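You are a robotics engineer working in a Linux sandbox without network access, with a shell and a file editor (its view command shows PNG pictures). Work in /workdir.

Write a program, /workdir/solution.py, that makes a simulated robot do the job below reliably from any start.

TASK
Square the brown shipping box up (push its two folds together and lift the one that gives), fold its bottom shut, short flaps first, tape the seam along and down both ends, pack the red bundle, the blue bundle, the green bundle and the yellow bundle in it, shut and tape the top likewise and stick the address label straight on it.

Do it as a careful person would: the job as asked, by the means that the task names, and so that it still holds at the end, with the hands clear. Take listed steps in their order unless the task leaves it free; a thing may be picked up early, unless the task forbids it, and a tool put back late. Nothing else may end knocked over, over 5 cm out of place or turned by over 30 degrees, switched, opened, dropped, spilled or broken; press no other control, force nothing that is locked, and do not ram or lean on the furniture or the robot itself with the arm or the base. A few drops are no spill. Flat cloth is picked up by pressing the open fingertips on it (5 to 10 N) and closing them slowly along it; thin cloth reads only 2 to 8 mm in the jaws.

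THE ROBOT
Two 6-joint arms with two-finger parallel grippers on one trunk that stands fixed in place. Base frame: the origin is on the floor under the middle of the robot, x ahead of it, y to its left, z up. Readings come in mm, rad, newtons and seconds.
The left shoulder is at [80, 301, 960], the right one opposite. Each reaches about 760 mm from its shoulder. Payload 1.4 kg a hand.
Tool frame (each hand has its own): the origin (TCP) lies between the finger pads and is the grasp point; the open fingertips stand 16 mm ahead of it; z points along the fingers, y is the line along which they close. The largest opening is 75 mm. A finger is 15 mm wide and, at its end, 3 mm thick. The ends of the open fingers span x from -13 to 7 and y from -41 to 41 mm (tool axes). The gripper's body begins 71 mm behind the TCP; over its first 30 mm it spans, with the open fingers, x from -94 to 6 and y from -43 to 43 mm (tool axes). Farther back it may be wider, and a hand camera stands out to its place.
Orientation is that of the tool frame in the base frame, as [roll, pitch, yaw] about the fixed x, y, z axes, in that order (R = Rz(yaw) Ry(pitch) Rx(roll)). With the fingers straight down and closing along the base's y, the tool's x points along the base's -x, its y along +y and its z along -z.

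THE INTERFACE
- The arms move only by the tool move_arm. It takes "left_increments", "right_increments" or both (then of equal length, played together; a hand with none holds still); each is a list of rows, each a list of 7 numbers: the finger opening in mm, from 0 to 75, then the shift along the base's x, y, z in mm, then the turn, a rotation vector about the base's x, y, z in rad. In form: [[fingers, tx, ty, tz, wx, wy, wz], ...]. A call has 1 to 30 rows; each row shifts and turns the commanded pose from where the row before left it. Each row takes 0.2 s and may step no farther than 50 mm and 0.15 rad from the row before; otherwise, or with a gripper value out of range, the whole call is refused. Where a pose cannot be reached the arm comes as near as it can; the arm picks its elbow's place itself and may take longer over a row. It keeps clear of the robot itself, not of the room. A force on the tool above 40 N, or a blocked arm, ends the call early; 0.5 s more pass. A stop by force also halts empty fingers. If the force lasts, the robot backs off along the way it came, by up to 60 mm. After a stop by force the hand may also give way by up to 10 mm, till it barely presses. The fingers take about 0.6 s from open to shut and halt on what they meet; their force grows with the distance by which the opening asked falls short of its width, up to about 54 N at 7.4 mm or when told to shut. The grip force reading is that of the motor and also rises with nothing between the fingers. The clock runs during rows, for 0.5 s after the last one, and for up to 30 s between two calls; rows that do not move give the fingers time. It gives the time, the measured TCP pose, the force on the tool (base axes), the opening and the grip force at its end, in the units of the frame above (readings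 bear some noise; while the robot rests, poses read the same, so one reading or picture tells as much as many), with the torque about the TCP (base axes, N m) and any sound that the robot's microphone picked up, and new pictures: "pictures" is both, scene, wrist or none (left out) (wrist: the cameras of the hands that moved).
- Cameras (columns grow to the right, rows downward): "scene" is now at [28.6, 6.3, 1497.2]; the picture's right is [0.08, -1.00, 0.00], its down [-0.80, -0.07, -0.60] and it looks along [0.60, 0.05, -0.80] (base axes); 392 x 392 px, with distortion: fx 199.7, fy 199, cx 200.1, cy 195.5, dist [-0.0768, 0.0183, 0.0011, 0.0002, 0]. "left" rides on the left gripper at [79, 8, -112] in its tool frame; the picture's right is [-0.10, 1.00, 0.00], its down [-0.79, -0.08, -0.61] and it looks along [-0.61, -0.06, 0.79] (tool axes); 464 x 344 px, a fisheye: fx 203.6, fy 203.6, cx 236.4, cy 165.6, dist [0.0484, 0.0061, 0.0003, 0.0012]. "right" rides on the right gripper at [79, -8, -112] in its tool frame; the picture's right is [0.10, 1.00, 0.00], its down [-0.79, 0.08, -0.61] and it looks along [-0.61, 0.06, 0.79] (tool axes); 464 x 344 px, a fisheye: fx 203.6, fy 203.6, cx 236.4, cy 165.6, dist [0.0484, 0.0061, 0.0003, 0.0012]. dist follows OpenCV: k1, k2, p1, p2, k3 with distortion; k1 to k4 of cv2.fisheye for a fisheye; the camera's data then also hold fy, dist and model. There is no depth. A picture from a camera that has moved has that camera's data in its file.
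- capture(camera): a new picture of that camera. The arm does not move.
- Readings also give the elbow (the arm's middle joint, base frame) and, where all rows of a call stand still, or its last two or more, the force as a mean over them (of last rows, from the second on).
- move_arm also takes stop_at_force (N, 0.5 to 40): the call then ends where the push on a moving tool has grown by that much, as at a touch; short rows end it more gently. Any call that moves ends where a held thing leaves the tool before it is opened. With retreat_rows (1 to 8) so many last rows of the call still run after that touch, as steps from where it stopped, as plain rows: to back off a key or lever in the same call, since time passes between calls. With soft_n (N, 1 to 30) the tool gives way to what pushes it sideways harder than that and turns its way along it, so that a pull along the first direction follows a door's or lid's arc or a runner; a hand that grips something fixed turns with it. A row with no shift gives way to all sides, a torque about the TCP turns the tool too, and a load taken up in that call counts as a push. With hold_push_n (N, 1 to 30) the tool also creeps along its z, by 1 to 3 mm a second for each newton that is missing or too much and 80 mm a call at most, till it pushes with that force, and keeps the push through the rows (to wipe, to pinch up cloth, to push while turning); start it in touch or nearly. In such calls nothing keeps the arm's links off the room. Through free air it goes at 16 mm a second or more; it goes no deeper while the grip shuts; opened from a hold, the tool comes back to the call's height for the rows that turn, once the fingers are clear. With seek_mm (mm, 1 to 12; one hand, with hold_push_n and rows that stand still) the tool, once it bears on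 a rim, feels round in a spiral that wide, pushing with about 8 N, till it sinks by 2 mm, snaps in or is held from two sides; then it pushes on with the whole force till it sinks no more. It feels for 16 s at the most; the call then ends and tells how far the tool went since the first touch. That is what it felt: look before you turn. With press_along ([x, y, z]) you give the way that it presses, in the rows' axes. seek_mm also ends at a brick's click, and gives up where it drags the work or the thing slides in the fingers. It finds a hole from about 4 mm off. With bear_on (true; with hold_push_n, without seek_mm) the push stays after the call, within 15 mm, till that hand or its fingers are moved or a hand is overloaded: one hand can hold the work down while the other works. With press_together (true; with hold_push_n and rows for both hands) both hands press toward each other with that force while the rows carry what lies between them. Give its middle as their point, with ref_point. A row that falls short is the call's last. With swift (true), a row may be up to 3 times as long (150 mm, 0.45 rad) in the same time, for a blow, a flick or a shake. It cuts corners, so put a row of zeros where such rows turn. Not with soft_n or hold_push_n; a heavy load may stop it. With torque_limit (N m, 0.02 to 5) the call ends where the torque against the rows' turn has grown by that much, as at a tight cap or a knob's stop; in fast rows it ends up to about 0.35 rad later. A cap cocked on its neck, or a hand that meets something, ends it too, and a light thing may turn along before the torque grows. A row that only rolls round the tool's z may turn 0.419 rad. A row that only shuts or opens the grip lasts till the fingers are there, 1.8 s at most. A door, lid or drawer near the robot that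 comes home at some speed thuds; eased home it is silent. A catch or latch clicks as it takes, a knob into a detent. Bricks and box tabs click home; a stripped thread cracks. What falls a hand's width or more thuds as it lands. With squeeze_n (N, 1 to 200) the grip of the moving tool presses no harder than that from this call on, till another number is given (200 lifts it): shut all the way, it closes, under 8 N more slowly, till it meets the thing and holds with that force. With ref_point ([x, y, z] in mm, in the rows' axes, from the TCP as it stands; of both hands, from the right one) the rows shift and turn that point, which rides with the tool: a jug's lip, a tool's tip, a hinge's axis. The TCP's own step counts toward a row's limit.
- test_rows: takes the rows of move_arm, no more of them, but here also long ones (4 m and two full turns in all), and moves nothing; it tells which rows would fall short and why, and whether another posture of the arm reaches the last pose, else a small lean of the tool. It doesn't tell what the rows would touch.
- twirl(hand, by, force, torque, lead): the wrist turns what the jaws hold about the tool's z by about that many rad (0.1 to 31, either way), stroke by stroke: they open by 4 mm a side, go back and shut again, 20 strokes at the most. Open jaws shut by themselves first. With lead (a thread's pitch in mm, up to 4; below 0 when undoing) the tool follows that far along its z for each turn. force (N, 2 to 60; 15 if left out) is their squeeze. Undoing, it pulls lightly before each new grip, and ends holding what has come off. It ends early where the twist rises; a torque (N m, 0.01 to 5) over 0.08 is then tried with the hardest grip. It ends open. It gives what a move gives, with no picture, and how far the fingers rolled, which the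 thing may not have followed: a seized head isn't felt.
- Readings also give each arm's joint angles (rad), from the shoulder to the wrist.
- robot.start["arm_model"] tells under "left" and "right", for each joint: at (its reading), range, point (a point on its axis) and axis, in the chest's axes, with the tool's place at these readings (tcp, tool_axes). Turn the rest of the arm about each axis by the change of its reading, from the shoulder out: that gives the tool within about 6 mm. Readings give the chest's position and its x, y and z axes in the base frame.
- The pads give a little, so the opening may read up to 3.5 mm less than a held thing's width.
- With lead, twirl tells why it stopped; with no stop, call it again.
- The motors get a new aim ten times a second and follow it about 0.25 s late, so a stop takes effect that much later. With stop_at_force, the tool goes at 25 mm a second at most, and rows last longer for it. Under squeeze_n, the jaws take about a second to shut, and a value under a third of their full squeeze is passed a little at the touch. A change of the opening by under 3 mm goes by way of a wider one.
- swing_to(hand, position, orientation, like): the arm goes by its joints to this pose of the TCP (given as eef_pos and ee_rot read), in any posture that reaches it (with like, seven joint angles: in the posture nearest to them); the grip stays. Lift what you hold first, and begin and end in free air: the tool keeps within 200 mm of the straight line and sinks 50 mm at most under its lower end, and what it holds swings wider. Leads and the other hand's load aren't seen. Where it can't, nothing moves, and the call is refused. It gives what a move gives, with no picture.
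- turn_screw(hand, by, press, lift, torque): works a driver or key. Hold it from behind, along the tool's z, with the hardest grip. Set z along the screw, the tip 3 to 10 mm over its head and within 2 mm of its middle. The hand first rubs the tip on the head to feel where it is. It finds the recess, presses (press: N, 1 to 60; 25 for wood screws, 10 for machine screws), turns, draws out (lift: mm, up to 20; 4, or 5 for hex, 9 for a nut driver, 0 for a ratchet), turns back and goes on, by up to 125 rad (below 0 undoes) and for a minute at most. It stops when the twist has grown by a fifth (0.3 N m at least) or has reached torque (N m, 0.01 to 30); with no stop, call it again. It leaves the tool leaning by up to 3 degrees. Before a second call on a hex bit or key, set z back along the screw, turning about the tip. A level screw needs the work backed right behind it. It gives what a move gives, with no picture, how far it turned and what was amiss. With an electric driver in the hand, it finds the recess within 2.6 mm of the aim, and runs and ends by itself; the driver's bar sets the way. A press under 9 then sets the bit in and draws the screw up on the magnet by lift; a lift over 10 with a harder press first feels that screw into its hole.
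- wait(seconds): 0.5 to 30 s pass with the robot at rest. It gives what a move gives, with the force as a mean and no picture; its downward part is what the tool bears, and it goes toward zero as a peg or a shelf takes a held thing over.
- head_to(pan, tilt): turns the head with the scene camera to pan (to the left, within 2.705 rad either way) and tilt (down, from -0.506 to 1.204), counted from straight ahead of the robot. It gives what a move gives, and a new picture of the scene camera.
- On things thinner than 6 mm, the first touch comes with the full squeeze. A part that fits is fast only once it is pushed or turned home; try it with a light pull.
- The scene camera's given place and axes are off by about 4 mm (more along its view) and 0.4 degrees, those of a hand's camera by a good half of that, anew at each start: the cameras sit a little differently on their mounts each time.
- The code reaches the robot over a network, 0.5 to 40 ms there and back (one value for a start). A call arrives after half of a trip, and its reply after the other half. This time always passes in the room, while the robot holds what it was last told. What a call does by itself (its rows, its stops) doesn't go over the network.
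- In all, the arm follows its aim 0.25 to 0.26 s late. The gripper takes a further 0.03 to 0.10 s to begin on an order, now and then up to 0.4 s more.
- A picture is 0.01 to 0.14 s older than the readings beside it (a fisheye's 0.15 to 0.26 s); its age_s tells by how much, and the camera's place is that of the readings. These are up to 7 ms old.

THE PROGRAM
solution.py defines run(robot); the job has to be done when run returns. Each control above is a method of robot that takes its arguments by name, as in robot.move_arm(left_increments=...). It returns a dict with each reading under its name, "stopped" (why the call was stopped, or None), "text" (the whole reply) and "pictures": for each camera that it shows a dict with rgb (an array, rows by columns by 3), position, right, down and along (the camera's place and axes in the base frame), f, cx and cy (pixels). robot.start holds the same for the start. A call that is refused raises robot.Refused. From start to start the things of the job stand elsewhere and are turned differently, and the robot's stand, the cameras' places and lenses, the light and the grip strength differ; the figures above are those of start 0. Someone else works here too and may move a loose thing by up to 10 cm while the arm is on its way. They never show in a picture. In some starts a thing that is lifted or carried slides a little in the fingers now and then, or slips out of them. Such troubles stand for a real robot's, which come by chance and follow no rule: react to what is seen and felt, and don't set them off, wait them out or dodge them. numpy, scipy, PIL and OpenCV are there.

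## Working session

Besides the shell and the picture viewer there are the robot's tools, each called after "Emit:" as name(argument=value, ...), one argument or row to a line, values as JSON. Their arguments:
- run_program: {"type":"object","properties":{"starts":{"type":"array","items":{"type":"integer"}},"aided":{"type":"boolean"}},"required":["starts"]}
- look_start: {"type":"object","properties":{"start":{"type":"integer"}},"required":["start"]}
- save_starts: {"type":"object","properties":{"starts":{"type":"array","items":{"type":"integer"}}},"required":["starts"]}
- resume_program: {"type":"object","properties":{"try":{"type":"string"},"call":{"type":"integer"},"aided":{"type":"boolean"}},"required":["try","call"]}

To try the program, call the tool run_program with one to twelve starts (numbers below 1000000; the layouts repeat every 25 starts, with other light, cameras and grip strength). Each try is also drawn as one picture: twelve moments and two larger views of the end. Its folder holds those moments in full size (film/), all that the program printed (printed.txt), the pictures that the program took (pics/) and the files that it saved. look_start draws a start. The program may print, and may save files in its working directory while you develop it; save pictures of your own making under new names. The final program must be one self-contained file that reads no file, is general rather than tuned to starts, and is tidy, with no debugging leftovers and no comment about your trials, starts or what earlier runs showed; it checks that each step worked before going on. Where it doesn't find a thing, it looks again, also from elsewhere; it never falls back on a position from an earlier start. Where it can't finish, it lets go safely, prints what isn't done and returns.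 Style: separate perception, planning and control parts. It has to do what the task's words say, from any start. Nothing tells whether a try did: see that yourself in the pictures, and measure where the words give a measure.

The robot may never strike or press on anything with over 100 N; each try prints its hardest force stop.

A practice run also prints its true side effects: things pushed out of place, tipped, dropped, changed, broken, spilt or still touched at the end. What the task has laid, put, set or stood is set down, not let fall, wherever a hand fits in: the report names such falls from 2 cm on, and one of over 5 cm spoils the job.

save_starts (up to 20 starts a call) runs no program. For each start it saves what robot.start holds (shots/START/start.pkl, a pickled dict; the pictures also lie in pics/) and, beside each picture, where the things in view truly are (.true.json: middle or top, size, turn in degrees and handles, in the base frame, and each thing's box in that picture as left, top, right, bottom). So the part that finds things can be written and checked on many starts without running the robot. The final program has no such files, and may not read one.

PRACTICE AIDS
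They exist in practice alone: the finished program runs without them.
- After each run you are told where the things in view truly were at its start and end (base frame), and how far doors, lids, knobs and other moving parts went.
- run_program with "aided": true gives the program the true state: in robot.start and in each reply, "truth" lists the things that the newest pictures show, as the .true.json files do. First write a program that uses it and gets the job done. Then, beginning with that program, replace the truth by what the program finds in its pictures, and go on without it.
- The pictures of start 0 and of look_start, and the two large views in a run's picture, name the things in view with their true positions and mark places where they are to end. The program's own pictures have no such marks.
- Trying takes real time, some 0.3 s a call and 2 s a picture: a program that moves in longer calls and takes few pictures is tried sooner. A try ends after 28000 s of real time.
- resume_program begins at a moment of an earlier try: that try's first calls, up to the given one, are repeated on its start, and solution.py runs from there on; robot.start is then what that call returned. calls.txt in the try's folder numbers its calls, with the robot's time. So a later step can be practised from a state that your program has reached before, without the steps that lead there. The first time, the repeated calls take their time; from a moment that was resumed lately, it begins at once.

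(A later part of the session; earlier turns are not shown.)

Emit:
run_program(
  starts=[46,71,96,47,72,40,41,43,44,45,48,49],
  aided=true,
)

```text
start 46: the program ran to its end; ended at 1113 s after 678 calls; force stops 0; side effects: none; picture: runs/078_start46/film.png
truly, at the start (base frame, mm): red bundle middle [742.0, 162.0, 757.0], turned -110.0 degrees; brown shipping box inside top [478.0, 141.0, 828.0], turned -78.0 degrees; blue bundle middle [468.0, 405.0, 757.0], turned -7.0 degrees; green bundle middle [641.0, 351.0, 757.0], turned 9.0 degrees; yellow bundle middle [727.0, 434.0, 757.0], turned -7.0 degrees; address label middle [557.0, -405.0, 815.0], turned -119.0 degrees; brown shipping box back bottom flap middle [467.0, -36.0, 752.0], turned to 0.0 degrees (shut 90.0, open 0.0); brown shipping box right bottom flap middle [478.0, -69.0, 745.0], turned to -0.0 degrees (shut 90.0, open 0.0); brown shipping box front bottom flap middle [430.0, 130.0, 742.0], turned to 0.0 degrees (shut 90.0, open 0.0); brown shipping box left bottom flap middle [427.0, 166.0, 749.0], turned to 0.0 degrees (shut 90.0, open 0.0); brown shipping box back wall middle [559.0, -15.0, 752.0], turned to 178.0 degrees (shut 90.0, open 0.0); brown shipping box left wall middle [514.0, 185.0, 749.0], turned to 2.0 degrees (shut 90.0, open 0.0); brown shipping box left top flap middle [602.0, 204.0, 749.0], turned to 0.0 degrees (shut 90.0, open 0.0); brown shipping box back top flap middle [650.0, 5.0, 752.0], turned to 0.0 degrees (shut 90.0, open 0.0); blue tape gun middle [609.0, -222.0, 769.0], turned 4.0 degrees
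truly, at the end (base frame, mm): brown shipping box middle [473.0, 6.0, 792.0], turned 180.0 degrees; red bundle middle [516.0, 142.0, 764.0], turned -179.0 degrees; brown shipping box inside top [473.0, 93.0, 748.0], turned 180.0 degrees; blue bundle middle [511.0, 69.0, 764.0], turned 2.0 degrees; green bundle middle [519.0, 139.0, 798.0], turned 2.0 degrees; yellow bundle middle [522.0, 70.0, 798.0], turned 2.0 degrees; address label middle [470.0, 52.0, 846.0], turned -90.0 degrees
truly, parts that move: brown shipping box back bottom flap turns from 90 (shut) to 0 (open) degrees: 0 at the start, 0 to 90.3 on the way, 90 at the end; brown shipping box right bottom flap turns from 90 (shut) to 0 (open) degrees: -0 at the start, -0 to 154 on the way, 89.7 at the end; brown shipping box front bottom flap turns from 90 (shut) to 0 (open) degrees: 0 at the start, -0.4 to 90.3 on the way, 90 at the end; brown shipping box left bottom flap turns from 90 (shut) to 0 (open) degrees: 0 at the start, 0 to 153.9 on the way, 89.7 at the end; brown shipping box back wall turns from 90 (shut) to 0 (open) degrees: 178 at the start, 45 to 178 on the way, 92.2 at the end; brown shipping box left wall turns from 90 (shut) to 0 (open) degrees: 2 at the start, 2 to 135 on the way, 87.8 at the end; brown shipping box left top flap turns from 90 (shut) to 0 (open) degrees: 0 at the start, 0 to 105.2 on the way, 89.7 at the end; brown shipping box back top flap turns from 90 (shut) to 0 (open) degrees: 0 at the start, -10.1 to 90.3 on the way, 90 at the end

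start 71: the program ran to its end; ended at 616 s after 355 calls; force stops 0; side effects: none; picture: runs/078_start71/film.png
truly, at the start (base frame, mm): brown shipping box middle [522.0, 151.0, 742.0], turned -78.0 degrees; red bundle middle [742.0, 162.0, 757.0], turned -110.0 degrees; brown shipping box inside top [478.0, 141.0, 828.0], turned -78.0 degrees; blue bundle middle [468.0, 405.0, 757.0], turned -7.0 degrees; green bundle middle [641.0, 351.0, 757.0], turned 9.0 degrees; yellow bundle middle [727.0, 434.0, 757.0], turned -7.0 degrees; address label middle [557.0, -405.0, 815.0], turned -119.0 degrees; brown shipping box back bottom flap middle [467.0, -36.0, 752.0], turned to 0.0 degrees (shut 90.0, open 0.0); brown shipping box front bottom flap middle [430.0, 130.0, 742.0], turned to 0.0 degrees (shut 90.0, open 0.0); brown shipping box left bottom flap middle [427.0, 166.0, 749.0], turned to 0.0 degrees (shut 90.0, open 0.0); brown shipping box back wall middle [559.0, -15.0, 752.0], turned to 178.0 degrees (shut 90.0, open 0.0); brown shipping box left wall middle [514.0, 185.0, 749.0], turned to 2.0 degrees (shut 90.0, open 0.0); brown shipping box back top flap middle [650.0, 5.0, 752.0], turned to 0.0 degrees (shut 90.0, open 0.0); brown shipping box left top flap middle [602.0, 204.0, 749.0], turned to 0.0 degrees (shut 90.0, open 0.0)
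truly, at the end (base frame, mm): brown shipping box middle [437.0, -60.0, 864.0], turned 89.0 degrees; red bundle middle [742.0, 162.0, 757.0], turned -110.0 degrees; brown shipping box inside top [394.0, 28.0, 860.0], turned 89.0 degrees; blue bundle middle [498.0, 429.0, 757.0], turned -14.0 degrees; green bundle middle [641.0, 351.0, 757.0], turned 9.0 degrees; yellow bundle middle [727.0, 434.0, 757.0], turned -7.0 degrees; address label middle [557.0, -405.0, 815.0], turned -119.0 degrees; brown shipping box back wall middle [440.0, 114.0, 863.0], turned to 92.3 degrees (shut 90.0, open 0.0); brown shipping box back top flap middle [534.0, 111.0, 863.0], turned to 0.9 degrees (shut 90.0, open 0.0); brown shipping box front top flap middle [531.0, -61.0, 864.0], turned to 1.0 degrees (shut 90.0, open 0.0); brown shipping box front bottom flap middle [387.0, -16.0, 862.0], turned to 89.9 degrees (shut 90.0, open 0.0); brown shipping box back bottom flap middle [389.0, 72.0, 865.0], turned to 89.7 degrees (shut 90.0, open 0.0); brown shipping box left bottom flap middle [392.0, 23.0, 785.0], turned to 89.7 degrees (shut 90.0, open 0.0); brown shipping box left wall middle [439.0, 22.0, 742.0], turned to 87.7 degrees (shut 90.0, open 0.0); brown shipping box left top flap middle [529.0, 20.0, 743.0], turned to 1.2 degrees (shut 90.0, open 0.0); brown shipping box right bottom flap middle [392.0, 32.0, 942.0], turned to 89.7 degrees (shut 90.0, open 0.0)
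truly, parts that move: brown shipping box back bottom flap turns from 90 (shut) to 0 (open) degrees: 0 at the start, -0.1 to 90.3 on the way, 89.7 at the end; brown shipping box front bottom flap turns from 90 (shut) to 0 (open) degrees: 0 at the start, 0 to 90.3 on the way, 89.9 at the end; brown shipping box left bottom flap turns from 90 (shut) to 0 (open) degrees: 0 at the start, 0 to 150.1 on the way, 89.7 at the end; brown shipping box back wall turns from 90 (shut) to 0 (open) degrees: 178 at the start, 45 to 178 on the way, 92.3 at the end; brown shipping box left wall turns from 90 (shut) to 0 (open) degrees: 2 at the start, 2 to 135 on the way, 87.7 at the end; brown shipping box back top flap turns from 90 (shut) to 0 (open) degrees: 0 at the start, 0 to 3 on the way, 0.9 at the end; brown shipping box left top flap turns from 90 (shut) to 0 (open) degrees: 0 at the start, 0 to 1.3 on the way, 1.2 at the end; brown shipping box front top flap turns from 90 (shut) to 0 (open) degrees: 0 at the start, -0.5 to 5.2 on the way, 1 at the end

start 96: the program ran to its end; ended at 1167 s after 736 calls; force stops 0; side effects: none; picture: runs/078_start96/film.png
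truly, at the start (base frame, mm): red bundle middle [742.0, 162.0, 757.0], turned -110.0 degrees; brown shipping box inside top [478.0, 141.0, 828.0], turned -78.0 degrees; blue bundle middle [468.0, 405.0, 757.0], turned -7.0 degrees; green bundle middle [641.0, 351.0, 757.0], turned 9.0 degrees; yellow bundle middle [727.0, 434.0, 757.0], turned -7.0 degrees; address label middle [557.0, -405.0, 815.0], turned -119.0 degrees; brown shipping box back bottom flap middle [467.0, -36.0, 752.0], turned to 0.0 degrees (shut 90.0, open 0.0); brown shipping box front bottom flap middle [430.0, 130.0, 742.0], turned to 0.0 degrees (shut 90.0, open 0.0); brown shipping box left bottom flap middle [427.0, 166.0, 749.0], turned to 0.0 degrees (shut 90.0, open 0.0); brown shipping box back wall middle [559.0, -15.0, 752.0], turned to 178.0 degrees (shut 90.0, open 0.0); brown shipping box left wall middle [514.0, 185.0, 749.0], turned to 2.0 degrees (shut 90.0, open 0.0); brown shipping box back top flap middle [650.0, 5.0, 752.0], turned to 0.0 degrees (shut 90.0, open 0.0)
truly, at the end (base frame, mm): brown shipping box middle [470.0, 7.0, 792.0], turned 180.0 degrees; red bundle middle [504.0, 139.0, 764.0], turned -179.0 degrees; brown shipping box inside top [470.0, 93.0, 748.0], turned 180.0 degrees; blue bundle middle [508.0, 67.0, 764.0], turned 1.0 degrees; green bundle middle [516.0, 140.0, 798.0], turned 1.0 degrees; yellow bundle middle [519.0, 69.0, 798.0], turned 0.0 degrees; address label middle [463.0, 53.0, 845.0], turned -90.0 degrees
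truly, parts that move: brown shipping box back bottom flap turns from 90 (shut) to 0 (open) degrees: 0 at the start, 0 to 90.3 on the way, 90 at the end; brown shipping box front bottom flap turns from 90 (shut) to 0 (open) degrees: 0 at the start, 0 to 90.3 on the way, 90 at the end; brown shipping box left bottom flap turns from 90 (shut) to 0 (open) degrees: 0 at the start, 0 to 152.9 on the way, 89.7 at the end; brown shipping box back wall turns from 90 (shut) to 0 (open) degrees: 178 at the start, 45 to 178 on the way, 92.2 at the end; brown shipping box left wall turns from 90 (shut) to 0 (open) degrees: 2 at the start, 2 to 135 on the way, 87.8 at the end; brown shipping box back top flap turns from 90 (shut) to 0 (open) degrees: 0 at the start, -10.2 to 90.3 on the way, 90 at the end; brown shipping box left top flap turns from 90 (shut) to 0 (open) degrees: 0 at the start, 0 to 105.2 on the way, 89.7 at the end; brown shipping box front top flap turns from 90 (shut) to 0 (open) degrees: 0 at the start, -0.6 to 90.3 on the way, 90 at the end

start 47: the program ran to its end; ended at 1131 s after 851 calls; force stops 0; side effects: ct red was dropped, not set down; red bundle was let fall 16 cm into its place; picture: runs/078_start47/film.png
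truly, at the start (base frame, mm): red bundle middle [422.0, 293.0, 757.0], turned -11.0 degrees; brown shipping box inside top [438.0, 74.0, 828.0], turned -72.0 degrees; blue bundle middle [478.0, 444.0, 757.0], turned 98.0 degrees; green bundle middle [600.0, 335.0, 757.0], turned 176.0 degrees; yellow bundle middle [657.0, 499.0, 757.0], turned -44.0 degrees; address label middle [595.0, -440.0, 815.0], turned -118.0 degrees; brown shipping box front bottom flap middle [391.0, 58.0, 742.0], turned to 0.0 degrees (shut 90.0, open 0.0); brown shipping box left bottom flap middle [384.0, 93.0, 749.0], turned to 0.0 degrees (shut 90.0, open 0.0); brown shipping box back bottom flap middle [445.0, -103.0, 752.0], turned to 0.0 degrees (shut 90.0, open 0.0); brown shipping box left wall middle [470.0, 121.0, 749.0], turned to 2.0 degrees (shut 90.0, open 0.0); brown shipping box back wall middle [534.0, -74.0, 752.0], turned to 178.0 degrees (shut 90.0, open 0.0); brown shipping box left top flap middle [555.0, 149.0, 749.0], turned to 0.0 degrees (shut 90.0, open 0.0); brown shipping box front top flap middle [570.0, 117.0, 742.0], turned to 0.0 degrees (shut 90.0, open 0.0); brown shipping box back top flap middle [623.0, -44.0, 752.0], turned to 0.0 degrees (shut 90.0, open 0.0)
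truly, at the end (base frame, mm): brown shipping box middle [384.0, 0.0, 792.0], turned 148.0 degrees; red bundle middle [468.0, 29.0, 770.0], turned -157.0 degrees; brown shipping box inside top [430.0, 74.0, 748.0], turned 148.0 degrees; blue bundle middle [486.0, 455.0, 757.0], turned 169.0 degrees; green bundle middle [600.0, 335.0, 757.0], turned 176.0 degrees; yellow bundle middle [657.0, 499.0, 757.0], turned -44.0 degrees; address label middle [595.0, -440.0, 815.0], turned -118.0 degrees; brown shipping box back wall middle [470.0, 151.0, 793.0], turned to 92.3 degrees (shut 90.0, open 0.0); brown shipping box back top flap middle [470.0, 151.0, 887.0], turned to -0.2 degrees (shut 90.0, open 0.0); blue tape gun middle [445.0, -490.0, 769.0], turned -88.0 degrees; brown shipping box back bottom flap middle [448.0, 115.0, 742.0], turned to 90.1 degrees (shut 90.0, open 0.0); brown shipping box right top flap middle [323.0, 140.0, 883.0], turned to -0.7 degrees (shut 90.0, open 0.0); brown shipping box right wall middle [324.0, 140.0, 793.0], turned to 87.7 degrees (shut 90.0, open 0.0); brown shipping box right bottom flap middle [361.0, 119.0, 746.0], turned to 89.8 degrees (shut 90.0, open 0.0); brown shipping box left bottom flap middle [493.0, 33.0, 746.0], turned to 89.8 degrees (shut 90.0, open 0.0); brown shipping box front bottom flap middle [407.0, 37.0, 742.0], turned to 89.8 degrees (shut 90.0, open 0.0)
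truly, parts that move: brown shipping box front bottom flap turns from 90 (shut) to 0 (open) degrees: 0 at the start, -0.5 to 90.3 on the way, 89.8 at the end; brown shipping box left bottom flap turns from 90 (shut) to 0 (open) degrees: 0 at the start, 0 to 144.2 on the way, 89.8 at the end; brown shipping box back bottom flap turns from 90 (shut) to 0 (open) degrees: 0 at the start, -0.1 to 90.4 on the way, 90.1 at the end; brown shipping box left wall turns from 90 (shut) to 0 (open) degrees: 2 at the start, 2 to 135 on the way, 87.7 at the end; brown shipping box back wall turns from 90 (shut) to 0 (open) degrees: 178 at the start, 45 to 178 on the way, 92.3 at the end; brown shipping box left top flap turns from 90 (shut) to 0 (open) degrees: 0 at the start, -1.4 to 0.1 on the way, -1.4 at the end; brown shipping box front top flap turns from 90 (shut) to 0 (open) degrees: 0 at the start, -13.2 to 2.1 on the way, -0.2 at the end; brown shipping box back top flap turns from 90 (shut) to 0 (open) degrees: 0 at the start, -0.5 to 1.2 on the way, -0.2 at the end

start 72: the program ran to its end; ended at 1011 s after 630 calls; force stops 0; side effects: none; picture: runs/078_start72/film.png
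truly, at the start (base frame, mm): brown shipping box middle [481.0, 88.0, 742.0], turned -72.0 degrees; red bundle middle [422.0, 293.0, 757.0], turned -11.0 degrees; brown shipping box inside top [438.0, 74.0, 828.0], turned -72.0 degrees; blue bundle middle [478.0, 444.0, 757.0], turned 98.0 degrees; green bundle middle [600.0, 335.0, 757.0], turned 176.0 degrees; yellow bundle middle [657.0, 499.0, 757.0], turned -44.0 degrees; address label middle [595.0, -440.0, 815.0], turned -118.0 degrees; brown shipping box front bottom flap middle [391.0, 58.0, 742.0], turned to 0.0 degrees (shut 90.0, open 0.0); brown shipping box left bottom flap middle [384.0, 93.0, 749.0], turned to 0.0 degrees (shut 90.0, open 0.0); brown shipping box back bottom flap middle [445.0, -103.0, 752.0], turned to 0.0 degrees (shut 90.0, open 0.0); brown shipping box left wall middle [470.0, 121.0, 749.0], turned to 2.0 degrees (shut 90.0, open 0.0); brown shipping box back wall middle [534.0, -74.0, 752.0], turned to 178.0 degrees (shut 90.0, open 0.0); brown shipping box left top flap middle [555.0, 149.0, 749.0], turned to 0.0 degrees (shut 90.0, open 0.0); brown shipping box front top flap middle [570.0, 117.0, 742.0], turned to 0.0 degrees (shut 90.0, open 0.0); brown shipping box back top flap middle [623.0, -44.0, 752.0], turned to 0.0 degrees (shut 90.0, open 0.0)
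truly, at the end (base frame, mm): brown shipping box middle [439.0, 4.0, 792.0], turned 179.0 degrees; red bundle middle [481.0, 136.0, 764.0], turned 0.0 degrees; brown shipping box inside top [441.0, 90.0, 748.0], turned 179.0 degrees; blue bundle middle [483.0, 64.0, 764.0], turned -177.0 degrees; green bundle middle [486.0, 137.0, 798.0], turned -178.0 degrees; yellow bundle middle [490.0, 63.0, 798.0], turned 1.0 degrees; address label middle [437.0, 54.0, 845.0], turned -91.0 degrees
truly, parts that move: brown shipping box front bottom flap turns from 90 (shut) to 0 (open) degrees: 0 at the start, -1.5 to 90.3 on the way, 90 at the end; brown shipping box left bottom flap turns from 90 (shut) to 0 (open) degrees: 0 at the start, 0 to 153.7 on the way, 89.7 at the end; brown shipping box back bottom flap turns from 90 (shut) to 0 (open) degrees: 0 at the start, -0.6 to 90.3 on the way, 90 at the end; brown shipping box left wall turns from 90 (shut) to 0 (open) degrees: 2 at the start, 2 to 135 on the way, 87.8 at the end; brown shipping box back wall turns from 90 (shut) to 0 (open) degrees: 178 at the start, 45 to 178 on the way, 92.2 at the end; brown shipping box left top flap turns from 90 (shut) to 0 (open) degrees: 0 at the start, -2.1 to 105.2 on the way, 89.7 at the end; brown shipping box front top flap turns from 90 (shut) to 0 (open) degrees: 0 at the start, -0.8 to 90.3 on the way, 89.9 at the end; brown shipping box back top flap turns from 90 (shut) to 0 (open) degrees: 0 at the start, -10.2 to 90.3 on the way, 90 at the end

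start 40: the program ran to its end; ended at 1041 s after 642 calls; force stops 0; side effects: none; picture: runs/078_start40/film.png
truly, at the start (base frame, mm): brown shipping box middle [436.0, 67.0, 742.0], turned -94.0 degrees; red bundle middle [313.0, 309.0, 757.0], turned -164.0 degrees; brown shipping box inside top [392.0, 70.0, 828.0], turned -94.0 degrees; blue bundle middle [415.0, 498.0, 757.0], turned 19.0 degrees; green bundle middle [531.0, 251.0, 757.0], turned -19.0 degrees; yellow bundle middle [509.0, 371.0, 757.0], turned 156.0 degrees; address label middle [456.0, -493.0, 815.0], turned -126.0 degrees; brown shipping box left bottom flap middle [349.0, 108.0, 749.0], turned to 0.0 degrees (shut 90.0, open 0.0); blue tape gun middle [451.0, -312.0, 769.0], turned -4.0 degrees; label feeder middle [477.0, -508.0, 777.0], turned -126.0 degrees; brown shipping box left wall middle [439.0, 102.0, 749.0], turned to 2.0 degrees (shut 90.0, open 0.0); brown shipping box front bottom flap middle [343.0, 73.0, 742.0], turned to 0.0 degrees (shut 90.0, open 0.0); brown shipping box left top flap middle [528.0, 96.0, 749.0], turned to 0.0 degrees (shut 90.0, open 0.0); brown shipping box right bottom flap middle [333.0, -132.0, 745.0], turned to -0.0 degrees (shut 90.0, open 0.0); brown shipping box front top flap middle [530.0, 61.0, 742.0], turned to 0.0 degrees (shut 90.0, open 0.0); brown shipping box right wall middle [423.0, -138.0, 745.0], turned to 2.0 degrees (shut 90.0, open 0.0)
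truly, at the end (base frame, mm): brown shipping box middle [437.0, 6.0, 792.0], turned 179.0 degrees; red bundle middle [475.0, 139.0, 764.0], turned -178.0 degrees; brown shipping box inside top [438.0, 93.0, 748.0], turned 179.0 degrees; blue bundle middle [481.0, 65.0, 764.0], turned 2.0 degrees; green bundle middle [485.0, 138.0, 798.0], turned 2.0 degrees; yellow bundle middle [487.0, 61.0, 798.0], turned -180.0 degrees; address label middle [444.0, 48.0, 845.0], turned -91.0 degrees; label feeder middle [477.0, -508.0, 777.0], turned -126.0 degrees; blue tape gun middle [456.0, -310.0, 769.0], turned -4.0 degrees
truly, parts that move: brown shipping box left bottom flap turns from 90 (shut) to 0 (open) degrees: 0 at the start, 0 to 151.5 on the way, 89.7 at the end; brown shipping box left wall turns from 90 (shut) to 0 (open) degrees: 2 at the start, 2 to 135 on the way, 87.8 at the end; brown shipping box front bottom flap turns from 90 (shut) to 0 (open) degrees: 0 at the start, -1.1 to 90.3 on the way, 90 at the end; brown shipping box left top flap turns from 90 (shut) to 0 (open) degrees: 0 at the start, -0.1 to 105.2 on the way, 89.7 at the end; brown shipping box right bottom flap turns from 90 (shut) to 0 (open) degrees: -0 at the start, -0 to 152.3 on the way, 89.7 at the end; brown shipping box front top flap turns from 90 (shut) to 0 (open) degrees: 0 at the start, -0.8 to 90.3 on the way, 89.7 at the end; brown shipping box right wall turns from 90 (shut) to 0 (open) degrees: 2 at the start, 2 to 135 on the way, 87.8 at the end; brown shipping box back bottom flap turns from 90 (shut) to 0 (open) degrees: 0 at the start, 0 to 90.3 on the way, 90 at the end

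start 41: the program ran to its end; ended at 1081 s after 680 calls; force stops 0; side effects: none; picture: runs/078_start41/film.png
truly, at the start (base frame, mm): red bundle middle [417.0, 372.0, 757.0], turned -3.0 degrees; brown shipping box inside top [429.0, 197.0, 828.0], turned -95.0 degrees; blue bundle middle [436.0, 491.0, 757.0], turned 28.0 degrees; green bundle middle [666.0, 172.0, 757.0], turned -71.0 degrees; yellow bundle middle [681.0, 365.0, 757.0], turned -81.0 degrees; address label middle [446.0, -404.0, 815.0], turned -73.0 degrees; brown shipping box back bottom flap middle [364.0, 32.0, 752.0], turned to 0.0 degrees (shut 90.0, open 0.0); brown shipping box back wall middle [458.0, 23.0, 752.0], turned to 178.0 degrees (shut 90.0, open 0.0); brown shipping box front bottom flap middle [380.0, 201.0, 742.0], turned to 0.0 degrees (shut 90.0, open 0.0); brown shipping box left bottom flap middle [387.0, 236.0, 749.0], turned to 0.0 degrees (shut 90.0, open 0.0); brown shipping box back top flap middle [551.0, 15.0, 752.0], turned to 0.0 degrees (shut 90.0, open 0.0); brown shipping box left wall middle [476.0, 228.0, 749.0], turned to 2.0 degrees (shut 90.0, open 0.0); blue tape gun middle [501.0, -199.0, 769.0], turned -9.0 degrees; brown shipping box left top flap middle [566.0, 219.0, 749.0], turned to 0.0 degrees (shut 90.0, open 0.0)
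truly, at the end (base frame, mm): brown shipping box middle [451.0, 7.0, 792.0], turned -180.0 degrees; red bundle middle [490.0, 141.0, 764.0], turned 2.0 degrees; brown shipping box inside top [451.0, 94.0, 748.0], turned -180.0 degrees; blue bundle middle [491.0, 64.0, 764.0], turned 1.0 degrees; green bundle middle [496.0, 138.0, 798.0], turned 2.0 degrees; yellow bundle middle [499.0, 65.0, 798.0], turned 1.0 degrees; address label middle [447.0, 54.0, 846.0], turned -92.0 degrees; label feeder middle [471.0, -396.0, 777.0], turned -73.0 degrees
truly, parts that move: brown shipping box back bottom flap turns from 90 (shut) to 0 (open) degrees: 0 at the start, 0 to 90.3 on the way, 90 at the end; brown shipping box back wall turns from 90 (shut) to 0 (open) degrees: 178 at the start, 45 to 178 on the way, 92.3 at the end; brown shipping box front bottom flap turns from 90 (shut) to 0 (open) degrees: 0 at the start, -1.7 to 90.3 on the way, 90 at the end; brown shipping box left bottom flap turns from 90 (shut) to 0 (open) degrees: 0 at the start, 0 to 152.7 on the way, 89.7 at the end; brown shipping box back top flap turns from 90 (shut) to 0 (open) degrees: 0 at the start, -10 to 90.3 on the way, 90 at the end; brown shipping box left wall turns from 90 (shut) to 0 (open) degrees: 2 at the start, 2 to 135 on the way, 87.7 at the end; brown shipping box left top flap turns from 90 (shut) to 0 (open) degrees: 0 at the start, 0 to 105.2 on the way, 89.8 at the end; brown shipping box front top flap turns from 90 (shut) to 0 (open) degrees: 0 at the start, -0.9 to 90.3 on the way, 90.1 at the end

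start 43: the program ran to its end; ended at 1046 s after 654 calls; force stops 0; side effects: none; picture: runs/078_start43/film.png
truly, at the start (base frame, mm): brown shipping box middle [446.0, 111.0, 742.0], turned -89.0 degrees; red bundle middle [339.0, 324.0, 757.0], turned -179.0 degrees; brown shipping box inside top [402.0, 110.0, 828.0], turned -89.0 degrees; blue bundle middle [341.0, 440.0, 757.0], turned 157.0 degrees; green bundle middle [543.0, 494.0, 757.0], turned -18.0 degrees; yellow bundle middle [563.0, 364.0, 757.0], turned 54.0 degrees; address label middle [449.0, -427.0, 815.0], turned -127.0 degrees; brown shipping box back bottom flap middle [355.0, -61.0, 752.0], turned to 0.0 degrees (shut 90.0, open 0.0); brown shipping box front bottom flap middle [352.0, 109.0, 742.0], turned to 0.0 degrees (shut 90.0, open 0.0); brown shipping box back wall middle [449.0, -59.0, 752.0], turned to 178.0 degrees (shut 90.0, open 0.0); brown shipping box left bottom flap middle [356.0, 144.0, 749.0], turned to 0.0 degrees (shut 90.0, open 0.0); brown shipping box left wall middle [446.0, 146.0, 749.0], turned to 2.0 degrees (shut 90.0, open 0.0); blue tape gun middle [422.0, -245.0, 769.0], turned 1.0 degrees; brown shipping box back top flap middle [543.0, -57.0, 752.0], turned to 0.0 degrees (shut 90.0, open 0.0); brown shipping box front top flap middle [540.0, 112.0, 742.0], turned to 0.0 degrees (shut 90.0, open 0.0); brown shipping box left top flap middle [536.0, 147.0, 749.0], turned to 0.0 degrees (shut 90.0, open 0.0)
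truly, at the end (base frame, mm): brown shipping box middle [445.0, 9.0, 792.0], turned -180.0 degrees; red bundle middle [484.0, 143.0, 764.0], turned -178.0 degrees; brown shipping box inside top [445.0, 96.0, 748.0], turned -180.0 degrees; blue bundle middle [480.0, 71.0, 764.0], turned 180.0 degrees; green bundle middle [492.0, 143.0, 798.0], turned 1.0 degrees; yellow bundle middle [494.0, 68.0, 798.0], turned 1.0 degrees; address label middle [440.0, 56.0, 845.0], turned -90.0 degrees; label feeder middle [470.0, -442.0, 777.0], turned -127.0 degrees
truly, parts that move: brown shipping box back bottom flap turns from 90 (shut) to 0 (open) degrees: 0 at the start, 0 to 90.3 on the way, 90 at the end; brown shipping box front bottom flap turns from 90 (shut) to 0 (open) degrees: 0 at the start, -0.1 to 90.3 on the way, 90 at the end; brown shipping box back wall turns from 90 (shut) to 0 (open) degrees: 178 at the start, 45 to 178 on the way, 92.2 at the end; brown shipping box left bottom flap turns from 90 (shut) to 0 (open) degrees: 0 at the start, 0 to 153.3 on the way, 89.7 at the end; brown shipping box left wall turns from 90 (shut) to 0 (open) degrees: 2 at the start, 2 to 135 on the way, 87.8 at the end; brown shipping box back top flap turns from 90 (shut) to 0 (open) degrees: 0 at the start, -9.5 to 90.3 on the way, 90 at the end; brown shipping box front top flap turns from 90 (shut) to 0 (open) degrees: 0 at the start, -0.5 to 90.3 on the way, 89.8 at the end; brown shipping box left top flap turns from 90 (shut) to 0 (open) degrees: 0 at the start, -0.2 to 105.2 on the way, 89.7 at the end

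start 44: the program ran to its end; ended at 1208 s after 762 calls; force stops 0; side effects: none; picture: runs/078_start44/film.png
truly, at the start (base frame, mm): brown shipping box middle [446.0, 40.0, 742.0], turned -77.0 degrees; red bundle middle [484.0, 256.0, 757.0], turned 108.0 degrees; brown shipping box inside top [403.0, 30.0, 828.0], turned -77.0 degrees; blue bundle middle [409.0, 463.0, 757.0], turned 8.0 degrees; green bundle middle [659.0, 259.0, 757.0], turned -145.0 degrees; yellow bundle middle [672.0, 436.0, 757.0], turned 142.0 degrees; address label middle [567.0, -515.0, 815.0], turned -77.0 degrees; brown shipping box front bottom flap middle [355.0, 18.0, 742.0], turned to 0.0 degrees (shut 90.0, open 0.0); brown shipping box left bottom flap middle [350.0, 53.0, 749.0], turned to 0.0 degrees (shut 90.0, open 0.0); brown shipping box back bottom flap middle [394.0, -147.0, 752.0], turned to 0.0 degrees (shut 90.0, open 0.0); brown shipping box left wall middle [438.0, 74.0, 749.0], turned to 2.0 degrees (shut 90.0, open 0.0); brown shipping box back wall middle [485.0, -125.0, 752.0], turned to 178.0 degrees (shut 90.0, open 0.0); brown shipping box left top flap middle [525.0, 95.0, 749.0], turned to 0.0 degrees (shut 90.0, open 0.0); brown shipping box front top flap middle [537.0, 62.0, 742.0], turned to 0.0 degrees (shut 90.0, open 0.0); brown shipping box back top flap middle [576.0, -104.0, 752.0], turned to 0.0 degrees (shut 90.0, open 0.0)
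truly, at the end (base frame, mm): brown shipping box middle [439.0, 6.0, 792.0], turned 179.0 degrees; red bundle middle [476.0, 136.0, 764.0], turned -180.0 degrees; brown shipping box inside top [440.0, 93.0, 748.0], turned 179.0 degrees; blue bundle middle [479.0, 65.0, 764.0], turned -2.0 degrees; green bundle middle [487.0, 136.0, 798.0], turned -179.0 degrees; yellow bundle middle [489.0, 64.0, 798.0], turned -180.0 degrees; address label middle [442.0, 48.0, 845.0], turned -92.0 degrees
truly, parts that move: brown shipping box front bottom flap turns from 90 (shut) to 0 (open) degrees: 0 at the start, -0.7 to 90.3 on the way, 90 at the end; brown shipping box left bottom flap turns from 90 (shut) to 0 (open) degrees: 0 at the start, 0 to 152.3 on the way, 89.7 at the end; brown shipping box back bottom flap turns from 90 (shut) to 0 (open) degrees: 0 at the start, -0.3 to 90.3 on the way, 90 at the end; brown shipping box left wall turns from 90 (shut) to 0 (open) degrees: 2 at the start, 2 to 135 on the way, 87.9 at the end; brown shipping box back wall turns from 90 (shut) to 0 (open) degrees: 178 at the start, 45 to 178 on the way, 92.1 at the end; brown shipping box left top flap turns from 90 (shut) to 0 (open) degrees: 0 at the start, -1.6 to 105.2 on the way, 89.7 at the end; brown shipping box front top flap turns from 90 (shut) to 0 (open) degrees: 0 at the start, -1.1 to 90.3 on the way, 89.8 at the end; brown shipping box back top flap turns from 90 (shut) to 0 (open) degrees: 0 at the start, -10.4 to 90.3 on the way, 90 at the end

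start 45: the program ran to its end; ended at 1006 s after 634 calls; force stops 0; side effects: none; picture: runs/078_start45/film.png
truly, at the start (base frame, mm): brown shipping box middle [457.0, 182.0, 742.0], turned -55.0 degrees; red bundle middle [354.0, 405.0, 757.0], turned 144.0 degrees; brown shipping box inside top [420.0, 156.0, 828.0], turned -55.0 degrees; blue bundle middle [371.0, 553.0, 757.0], turned -167.0 degrees; green bundle middle [622.0, 369.0, 757.0], turned -175.0 degrees; yellow bundle middle [695.0, 477.0, 757.0], turned 38.0 degrees; address label middle [353.0, -395.0, 815.0], turned -117.0 degrees; brown shipping box left bottom flap middle [363.0, 159.0, 749.0], turned to 0.0 degrees (shut 90.0, open 0.0); brown shipping box front bottom flap middle [380.0, 128.0, 742.0], turned to 0.0 degrees (shut 90.0, open 0.0); brown shipping box left wall middle [437.0, 211.0, 749.0], turned to 2.0 degrees (shut 90.0, open 0.0); brown shipping box back bottom flap middle [476.0, -11.0, 752.0], turned to 0.0 degrees (shut 90.0, open 0.0); brown shipping box left top flap middle [511.0, 262.0, 749.0], turned to 0.0 degrees (shut 90.0, open 0.0); blue tape gun middle [435.0, -201.0, 769.0], turned 4.0 degrees; brown shipping box front top flap middle [534.0, 235.0, 742.0], turned to 0.0 degrees (shut 90.0, open 0.0); brown shipping box back wall middle [553.0, 42.0, 752.0], turned to 178.0 degrees (shut 90.0, open 0.0); brown shipping box back top flap middle [631.0, 95.0, 752.0], turned to 0.0 degrees (shut 90.0, open 0.0)
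truly, at the end (base frame, mm): brown shipping box middle [433.0, 4.0, 792.0], turned 180.0 degrees; red bundle middle [468.0, 138.0, 764.0], turned -177.0 degrees; brown shipping box inside top [434.0, 91.0, 748.0], turned 180.0 degrees; blue bundle middle [467.0, 66.0, 764.0], turned 179.0 degrees; green bundle middle [481.0, 138.0, 798.0], turned -178.0 degrees; yellow bundle middle [483.0, 64.0, 798.0], turned 0.0 degrees; address label middle [438.0, 45.0, 845.0], turned -93.0 degrees; label feeder middle [376.0, -406.0, 777.0], turned -117.0 degrees
truly, parts that move: brown shipping box left bottom flap turns from 90 (shut) to 0 (open) degrees: 0 at the start, 0 to 152.3 on the way, 89.7 at the end; brown shipping box front bottom flap turns from 90 (shut) to 0 (open) degrees: 0 at the start, 0 to 90.3 on the way, 90 at the end; brown shipping box left wall turns from 90 (shut) to 0 (open) degrees: 2 at the start, 2 to 135 on the way, 87.8 at the end; brown shipping box back bottom flap turns from 90 (shut) to 0 (open) degrees: 0 at the start, -0.1 to 90.3 on the way, 90 at the end; brown shipping box left top flap turns from 90 (shut) to 0 (open) degrees: 0 at the start, -1.9 to 105.2 on the way, 89.7 at the end; brown shipping box front top flap turns from 90 (shut) to 0 (open) degrees: 0 at the start, -0.9 to 90.3 on the way, 90 at the end; brown shipping box back wall turns from 90 (shut) to 0 (open) degrees: 178 at the start, 45 to 178 on the way, 92.2 at the end; brown shipping box back top flap turns from 90 (shut) to 0 (open) degrees: 0 at the start, -10 to 90.3 on the way, 90 at the end

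start 48: the program ran to its end; ended at 1071 s after 660 calls; force stops 0; side effects: none; picture: runs/078_start48/film.png
truly, at the start (base frame, mm): red bundle middle [525.0, 355.0, 757.0], turned -162.0 degrees; brown shipping box inside top [471.0, 134.0, 828.0], turned -110.0 degrees; blue bundle middle [449.0, 493.0, 757.0], turned -107.0 degrees; green bundle middle [689.0, 375.0, 757.0], turned -88.0 degrees; yellow bundle middle [648.0, 539.0, 757.0], turned 105.0 degrees; address label middle [549.0, -399.0, 815.0], turned -82.0 degrees; brown shipping box left bottom flap middle [440.0, 182.0, 749.0], turned to 0.0 degrees (shut 90.0, open 0.0); brown shipping box front bottom flap middle [425.0, 151.0, 742.0], turned to 0.0 degrees (shut 90.0, open 0.0); brown shipping box left wall middle [525.0, 152.0, 749.0], turned to 2.0 degrees (shut 90.0, open 0.0); label feeder middle [575.0, -395.0, 777.0], turned -82.0 degrees; brown shipping box left top flap middle [610.0, 122.0, 749.0], turned to 0.0 degrees (shut 90.0, open 0.0); brown shipping box back bottom flap middle [368.0, -9.0, 752.0], turned to 0.0 degrees (shut 90.0, open 0.0); brown shipping box front top flap middle [602.0, 88.0, 742.0], turned to 0.0 degrees (shut 90.0, open 0.0); brown shipping box right wall middle [444.0, -74.0, 745.0], turned to 2.0 degrees (shut 90.0, open 0.0); brown shipping box right bottom flap middle [360.0, -44.0, 745.0], turned to -0.0 degrees (shut 90.0, open 0.0); blue tape gun middle [607.0, -237.0, 769.0], turned 2.0 degrees
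truly, at the end (base frame, mm): brown shipping box middle [436.0, 6.0, 792.0], turned 180.0 degrees; red bundle middle [470.0, 138.0, 764.0], turned -178.0 degrees; brown shipping box inside top [436.0, 92.0, 748.0], turned 180.0 degrees; blue bundle middle [473.0, 66.0, 764.0], turned -177.0 degrees; green bundle middle [483.0, 140.0, 798.0], turned -177.0 degrees; yellow bundle middle [486.0, 65.0, 798.0], turned 2.0 degrees; address label middle [433.0, 50.0, 845.0], turned -89.0 degrees
truly, parts that move: brown shipping box left bottom flap turns from 90 (shut) to 0 (open) degrees: 0 at the start, 0 to 153.7 on the way, 89.7 at the end; brown shipping box front bottom flap turns from 90 (shut) to 0 (open) degrees: 0 at the start, -0.8 to 90.3 on the way, 90 at the end; brown shipping box left wall turns from 90 (shut) to 0 (open) degrees: 2 at the start, 2 to 135 on the way, 87.8 at the end; brown shipping box left top flap turns from 90 (shut) to 0 (open) degrees: 0 at the start, 0 to 105.2 on the way, 89.7 at the end; brown shipping box back bottom flap turns from 90 (shut) to 0 (open) degrees: 0 at the start, -0.9 to 90.3 on the way, 90 at the end; brown shipping box front top flap turns from 90 (shut) to 0 (open) degrees: 0 at the start, -0.8 to 90.3 on the way, 89.8 at the end; brown shipping box right wall turns from 90 (shut) to 0 (open) degrees: 2 at the start, 2 to 135 on the way, 87.8 at the end; brown shipping box right bottom flap turns from 90 (shut) to 0 (open) degrees: -0 at the start, -0 to 154.6 on the way, 89.7 at the end

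start 49: the program ran to its end; ended at 1036 s after 636 calls; force stops 0; side effects: none; picture: runs/078_start49/film.png
truly, at the start (base frame, mm): brown shipping box middle [422.0, 131.0, 742.0], turned -85.0 degrees; red bundle middle [502.0, 372.0, 757.0], turned -11.0 degrees; brown shipping box inside top [377.0, 128.0, 828.0], turned -85.0 degrees; blue bundle middle [350.0, 460.0, 757.0], turned -62.0 degrees; green bundle middle [602.0, 513.0, 757.0], turned 45.0 degrees; yellow bundle middle [657.0, 325.0, 757.0], turned 92.0 degrees; address label middle [341.0, -460.0, 815.0], turned -76.0 degrees; brown shipping box back bottom flap middle [342.0, -46.0, 752.0], turned to 0.0 degrees (shut 90.0, open 0.0); brown shipping box front bottom flap middle [328.0, 124.0, 742.0], turned to 0.0 degrees (shut 90.0, open 0.0); brown shipping box back wall middle [435.0, -38.0, 752.0], turned to 178.0 degrees (shut 90.0, open 0.0); brown shipping box left bottom flap middle [329.0, 159.0, 749.0], turned to 0.0 degrees (shut 90.0, open 0.0); brown shipping box left wall middle [419.0, 166.0, 749.0], turned to 2.0 degrees (shut 90.0, open 0.0); brown shipping box left top flap middle [508.0, 174.0, 749.0], turned to 0.0 degrees (shut 90.0, open 0.0); brown shipping box back top flap middle [529.0, -30.0, 752.0], turned to 0.0 degrees (shut 90.0, open 0.0); brown shipping box front top flap middle [515.0, 139.0, 742.0], turned to 0.0 degrees (shut 90.0, open 0.0)
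truly, at the end (base frame, mm): brown shipping box middle [444.0, 9.0, 792.0], turned 179.0 degrees; red bundle middle [487.0, 140.0, 764.0], turned 0.0 degrees; brown shipping box inside top [445.0, 95.0, 748.0], turned 179.0 degrees; blue bundle middle [485.0, 69.0, 764.0], turned -178.0 degrees; green bundle middle [492.0, 140.0, 798.0], turned 2.0 degrees; yellow bundle middle [494.0, 67.0, 798.0], turned 1.0 degrees; address label middle [441.0, 51.0, 845.0], turned -91.0 degrees; label feeder middle [366.0, -454.0, 777.0], turned -76.0 degrees
truly, parts that move: brown shipping box back bottom flap turns from 90 (shut) to 0 (open) degrees: 0 at the start, -1.4 to 90.3 on the way, 90 at the end; brown shipping box front bottom flap turns from 90 (shut) to 0 (open) degrees: 0 at the start, -1.7 to 90.3 on the way, 90 at the end; brown shipping box back wall turns from 90 (shut) to 0 (open) degrees: 178 at the start, 45 to 178 on the way, 92.2 at the end; brown shipping box left bottom flap turns from 90 (shut) to 0 (open) degrees: 0 at the start, 0 to 152.4 on the way, 89.7 at the end; brown shipping box left wall turns from 90 (shut) to 0 (open) degrees: 2 at the start, 2 to 135 on the way, 87.8 at the end; brown shipping box left top flap turns from 90 (shut) to 0 (open) degrees: 0 at the start, 0 to 105.2 on the way, 89.7 at the end; brown shipping box back top flap turns from 90 (shut) to 0 (open) degrees: 0 at the start, -10 to 90.3 on the way, 90 at the end; brown shipping box front top flap turns from 90 (shut) to 0 (open) degrees: 0 at the start, -1.8 to 90.3 on the way, 89.7 at the end
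```

```bash
cd /workdir && wc -l src/*.py && awk 'length>120' src/*.py | head && echo ---- && tail -60 runs/078_start71/out.txt
```

```text
   194 src/a_geom.py
   234 src/b_things.py
   128 src/c0_view.py
   152 src/c1_match.py
    98 src/c2_calib.py
   141 src/c3_eyes.py
   164 src/d_planning.py
   241 src/e0_handling.py
   133 src/e1_box.py
   215 src/e2_top.py
   262 src/f_control.py
   217 src/g0_handling.py
   542 src/g1_job.py
  2721 total
----
[201] see1 box [466  19] -28 moved4 err[ 3 -1  0] kb90 kt2 fb90 lb90 lw88 tilt90
  [207] ! heard: rip
  [208] ! heard: rip
  [209] ! heard: rip
  [210] ! heard: rip
  [215] ! heard: rip, rip
  [216] ! heard: rip, rip
  [217] ! heard: rip, rip
  [220] ! heard: rip
  [221] ! heard: rip
  [223] ! heard: snap
[234] see1 box [473  12] -25 moved9  tilt90
[235] tape ########################
[236] t=403.2 5: box[426.0, -60.0, 876.0] yaw-27.0 tilt90
== 6 turning the box over [236] t=403
[237] see1 gun [ 367 -435] 47 moved7 err[-1 -8  1] 
[242] see2 gun [ 371 -431] 47 moved5 err[ 3 -4  1] 
[257] see1 gun [ 299 -597] 22 moved6 err[-1 -7  1] 
[258] see1 box [472  12] -25 moved1  tilt90
[260] see1 box [472  12] -26 moved1 err[ 4 -4  1] kb90 fb90 lb90 lw88 tilt90
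[268] see1 box [470  25] 0 moved0 err[ 4 -2  0] kb90 fb90 lb90 lw88 tilt90
[270] see1 box [470  25] 0 moved0 err[ 4 -2  0] kb90 fb90 lb90 lw88 tilt90
[279] tape ........................
Trying again: the box didn't turn with the hands.
[284] see1 box [282  25] 1 moved6  tilt88
[285] see1 box [280  25] 0 moved2  tilt88
[287] see1 box [278  25] 0 moved2 err[-37  -5  -5] kb90 fb90 lb90 lw88 tilt88
[296] see1 box [502  19] -2 moved32 err[-4 -8 -2] kb90 fb90 lb90 lw88 tilt88
[298] see1 box [502  19] -2 moved0 err[-4 -8 -2] kb90 fb90 lb90 tilt88
[308] tape ........................
Trying again: the box didn't turn with the hands.
[313] see1 box [455  27] -1 moved1  tilt90
[315] see1 box [456  27] -1 moved1 err[ 0 -1  1] kb90 fb90 lb90 tilt90
[325] tape ................########
[326] see1 box [468  23] -3 moved2 err[85 -4 -1] kb90 fb90 rb90 tilt92
[328] see1 box [468  23] -3 moved1 err[85 -4 -1] kb90 fb90 lb90 lw88 rb90 tilt92
Trying again: the box didn't turn with the hands.
[343] see1 box [530  28] -0 moved1  tilt92
[345] see1 box [529  28] 0 moved1 err[87  1  2] kb90 fb90 lb90 lw88 rb90 tilt92
Traceback (most recent call last):
  File "solution.py", line 2815, in run
    try: main(P)
         ~~~~^^^
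  File "solution.py", line 2882, in main
    job=jobrun(P,FIRST,LAST,after=lambda job,k:k>1 and snap(str(k)))
  File "solution.py", line 2861, in jobrun
    VERBOSE=k>0; print(f'== {k} {what} [{P.n}] t={job.rig.reply["time"]:.0f}'); job.attempt(step,*args,tries=TRIES)
                                                                                ~~~~~~~~~~~^^^^^^^^^^^^^^^^^^^^^^^^
  File "solution.py", line 1981, in attempt
    return step(*args)
  File "solution.py", line 2315, in turn_over
    self.quarter_turn(feet)
    ~~~~~~~~~~~~~~~~~^^^^^^
  File "solution.py", line 2319, in quarter_turn
    return self.tip(90, feet)
           ~~~~~~~~^^^^^^^^^^
  File "solution.py", line 2337, in tip
    raise Trouble("the box didn't turn with the hands")
<run_path>.Trouble: the box didn't turn with the hands
END call 355 real 824 cpu 63
```

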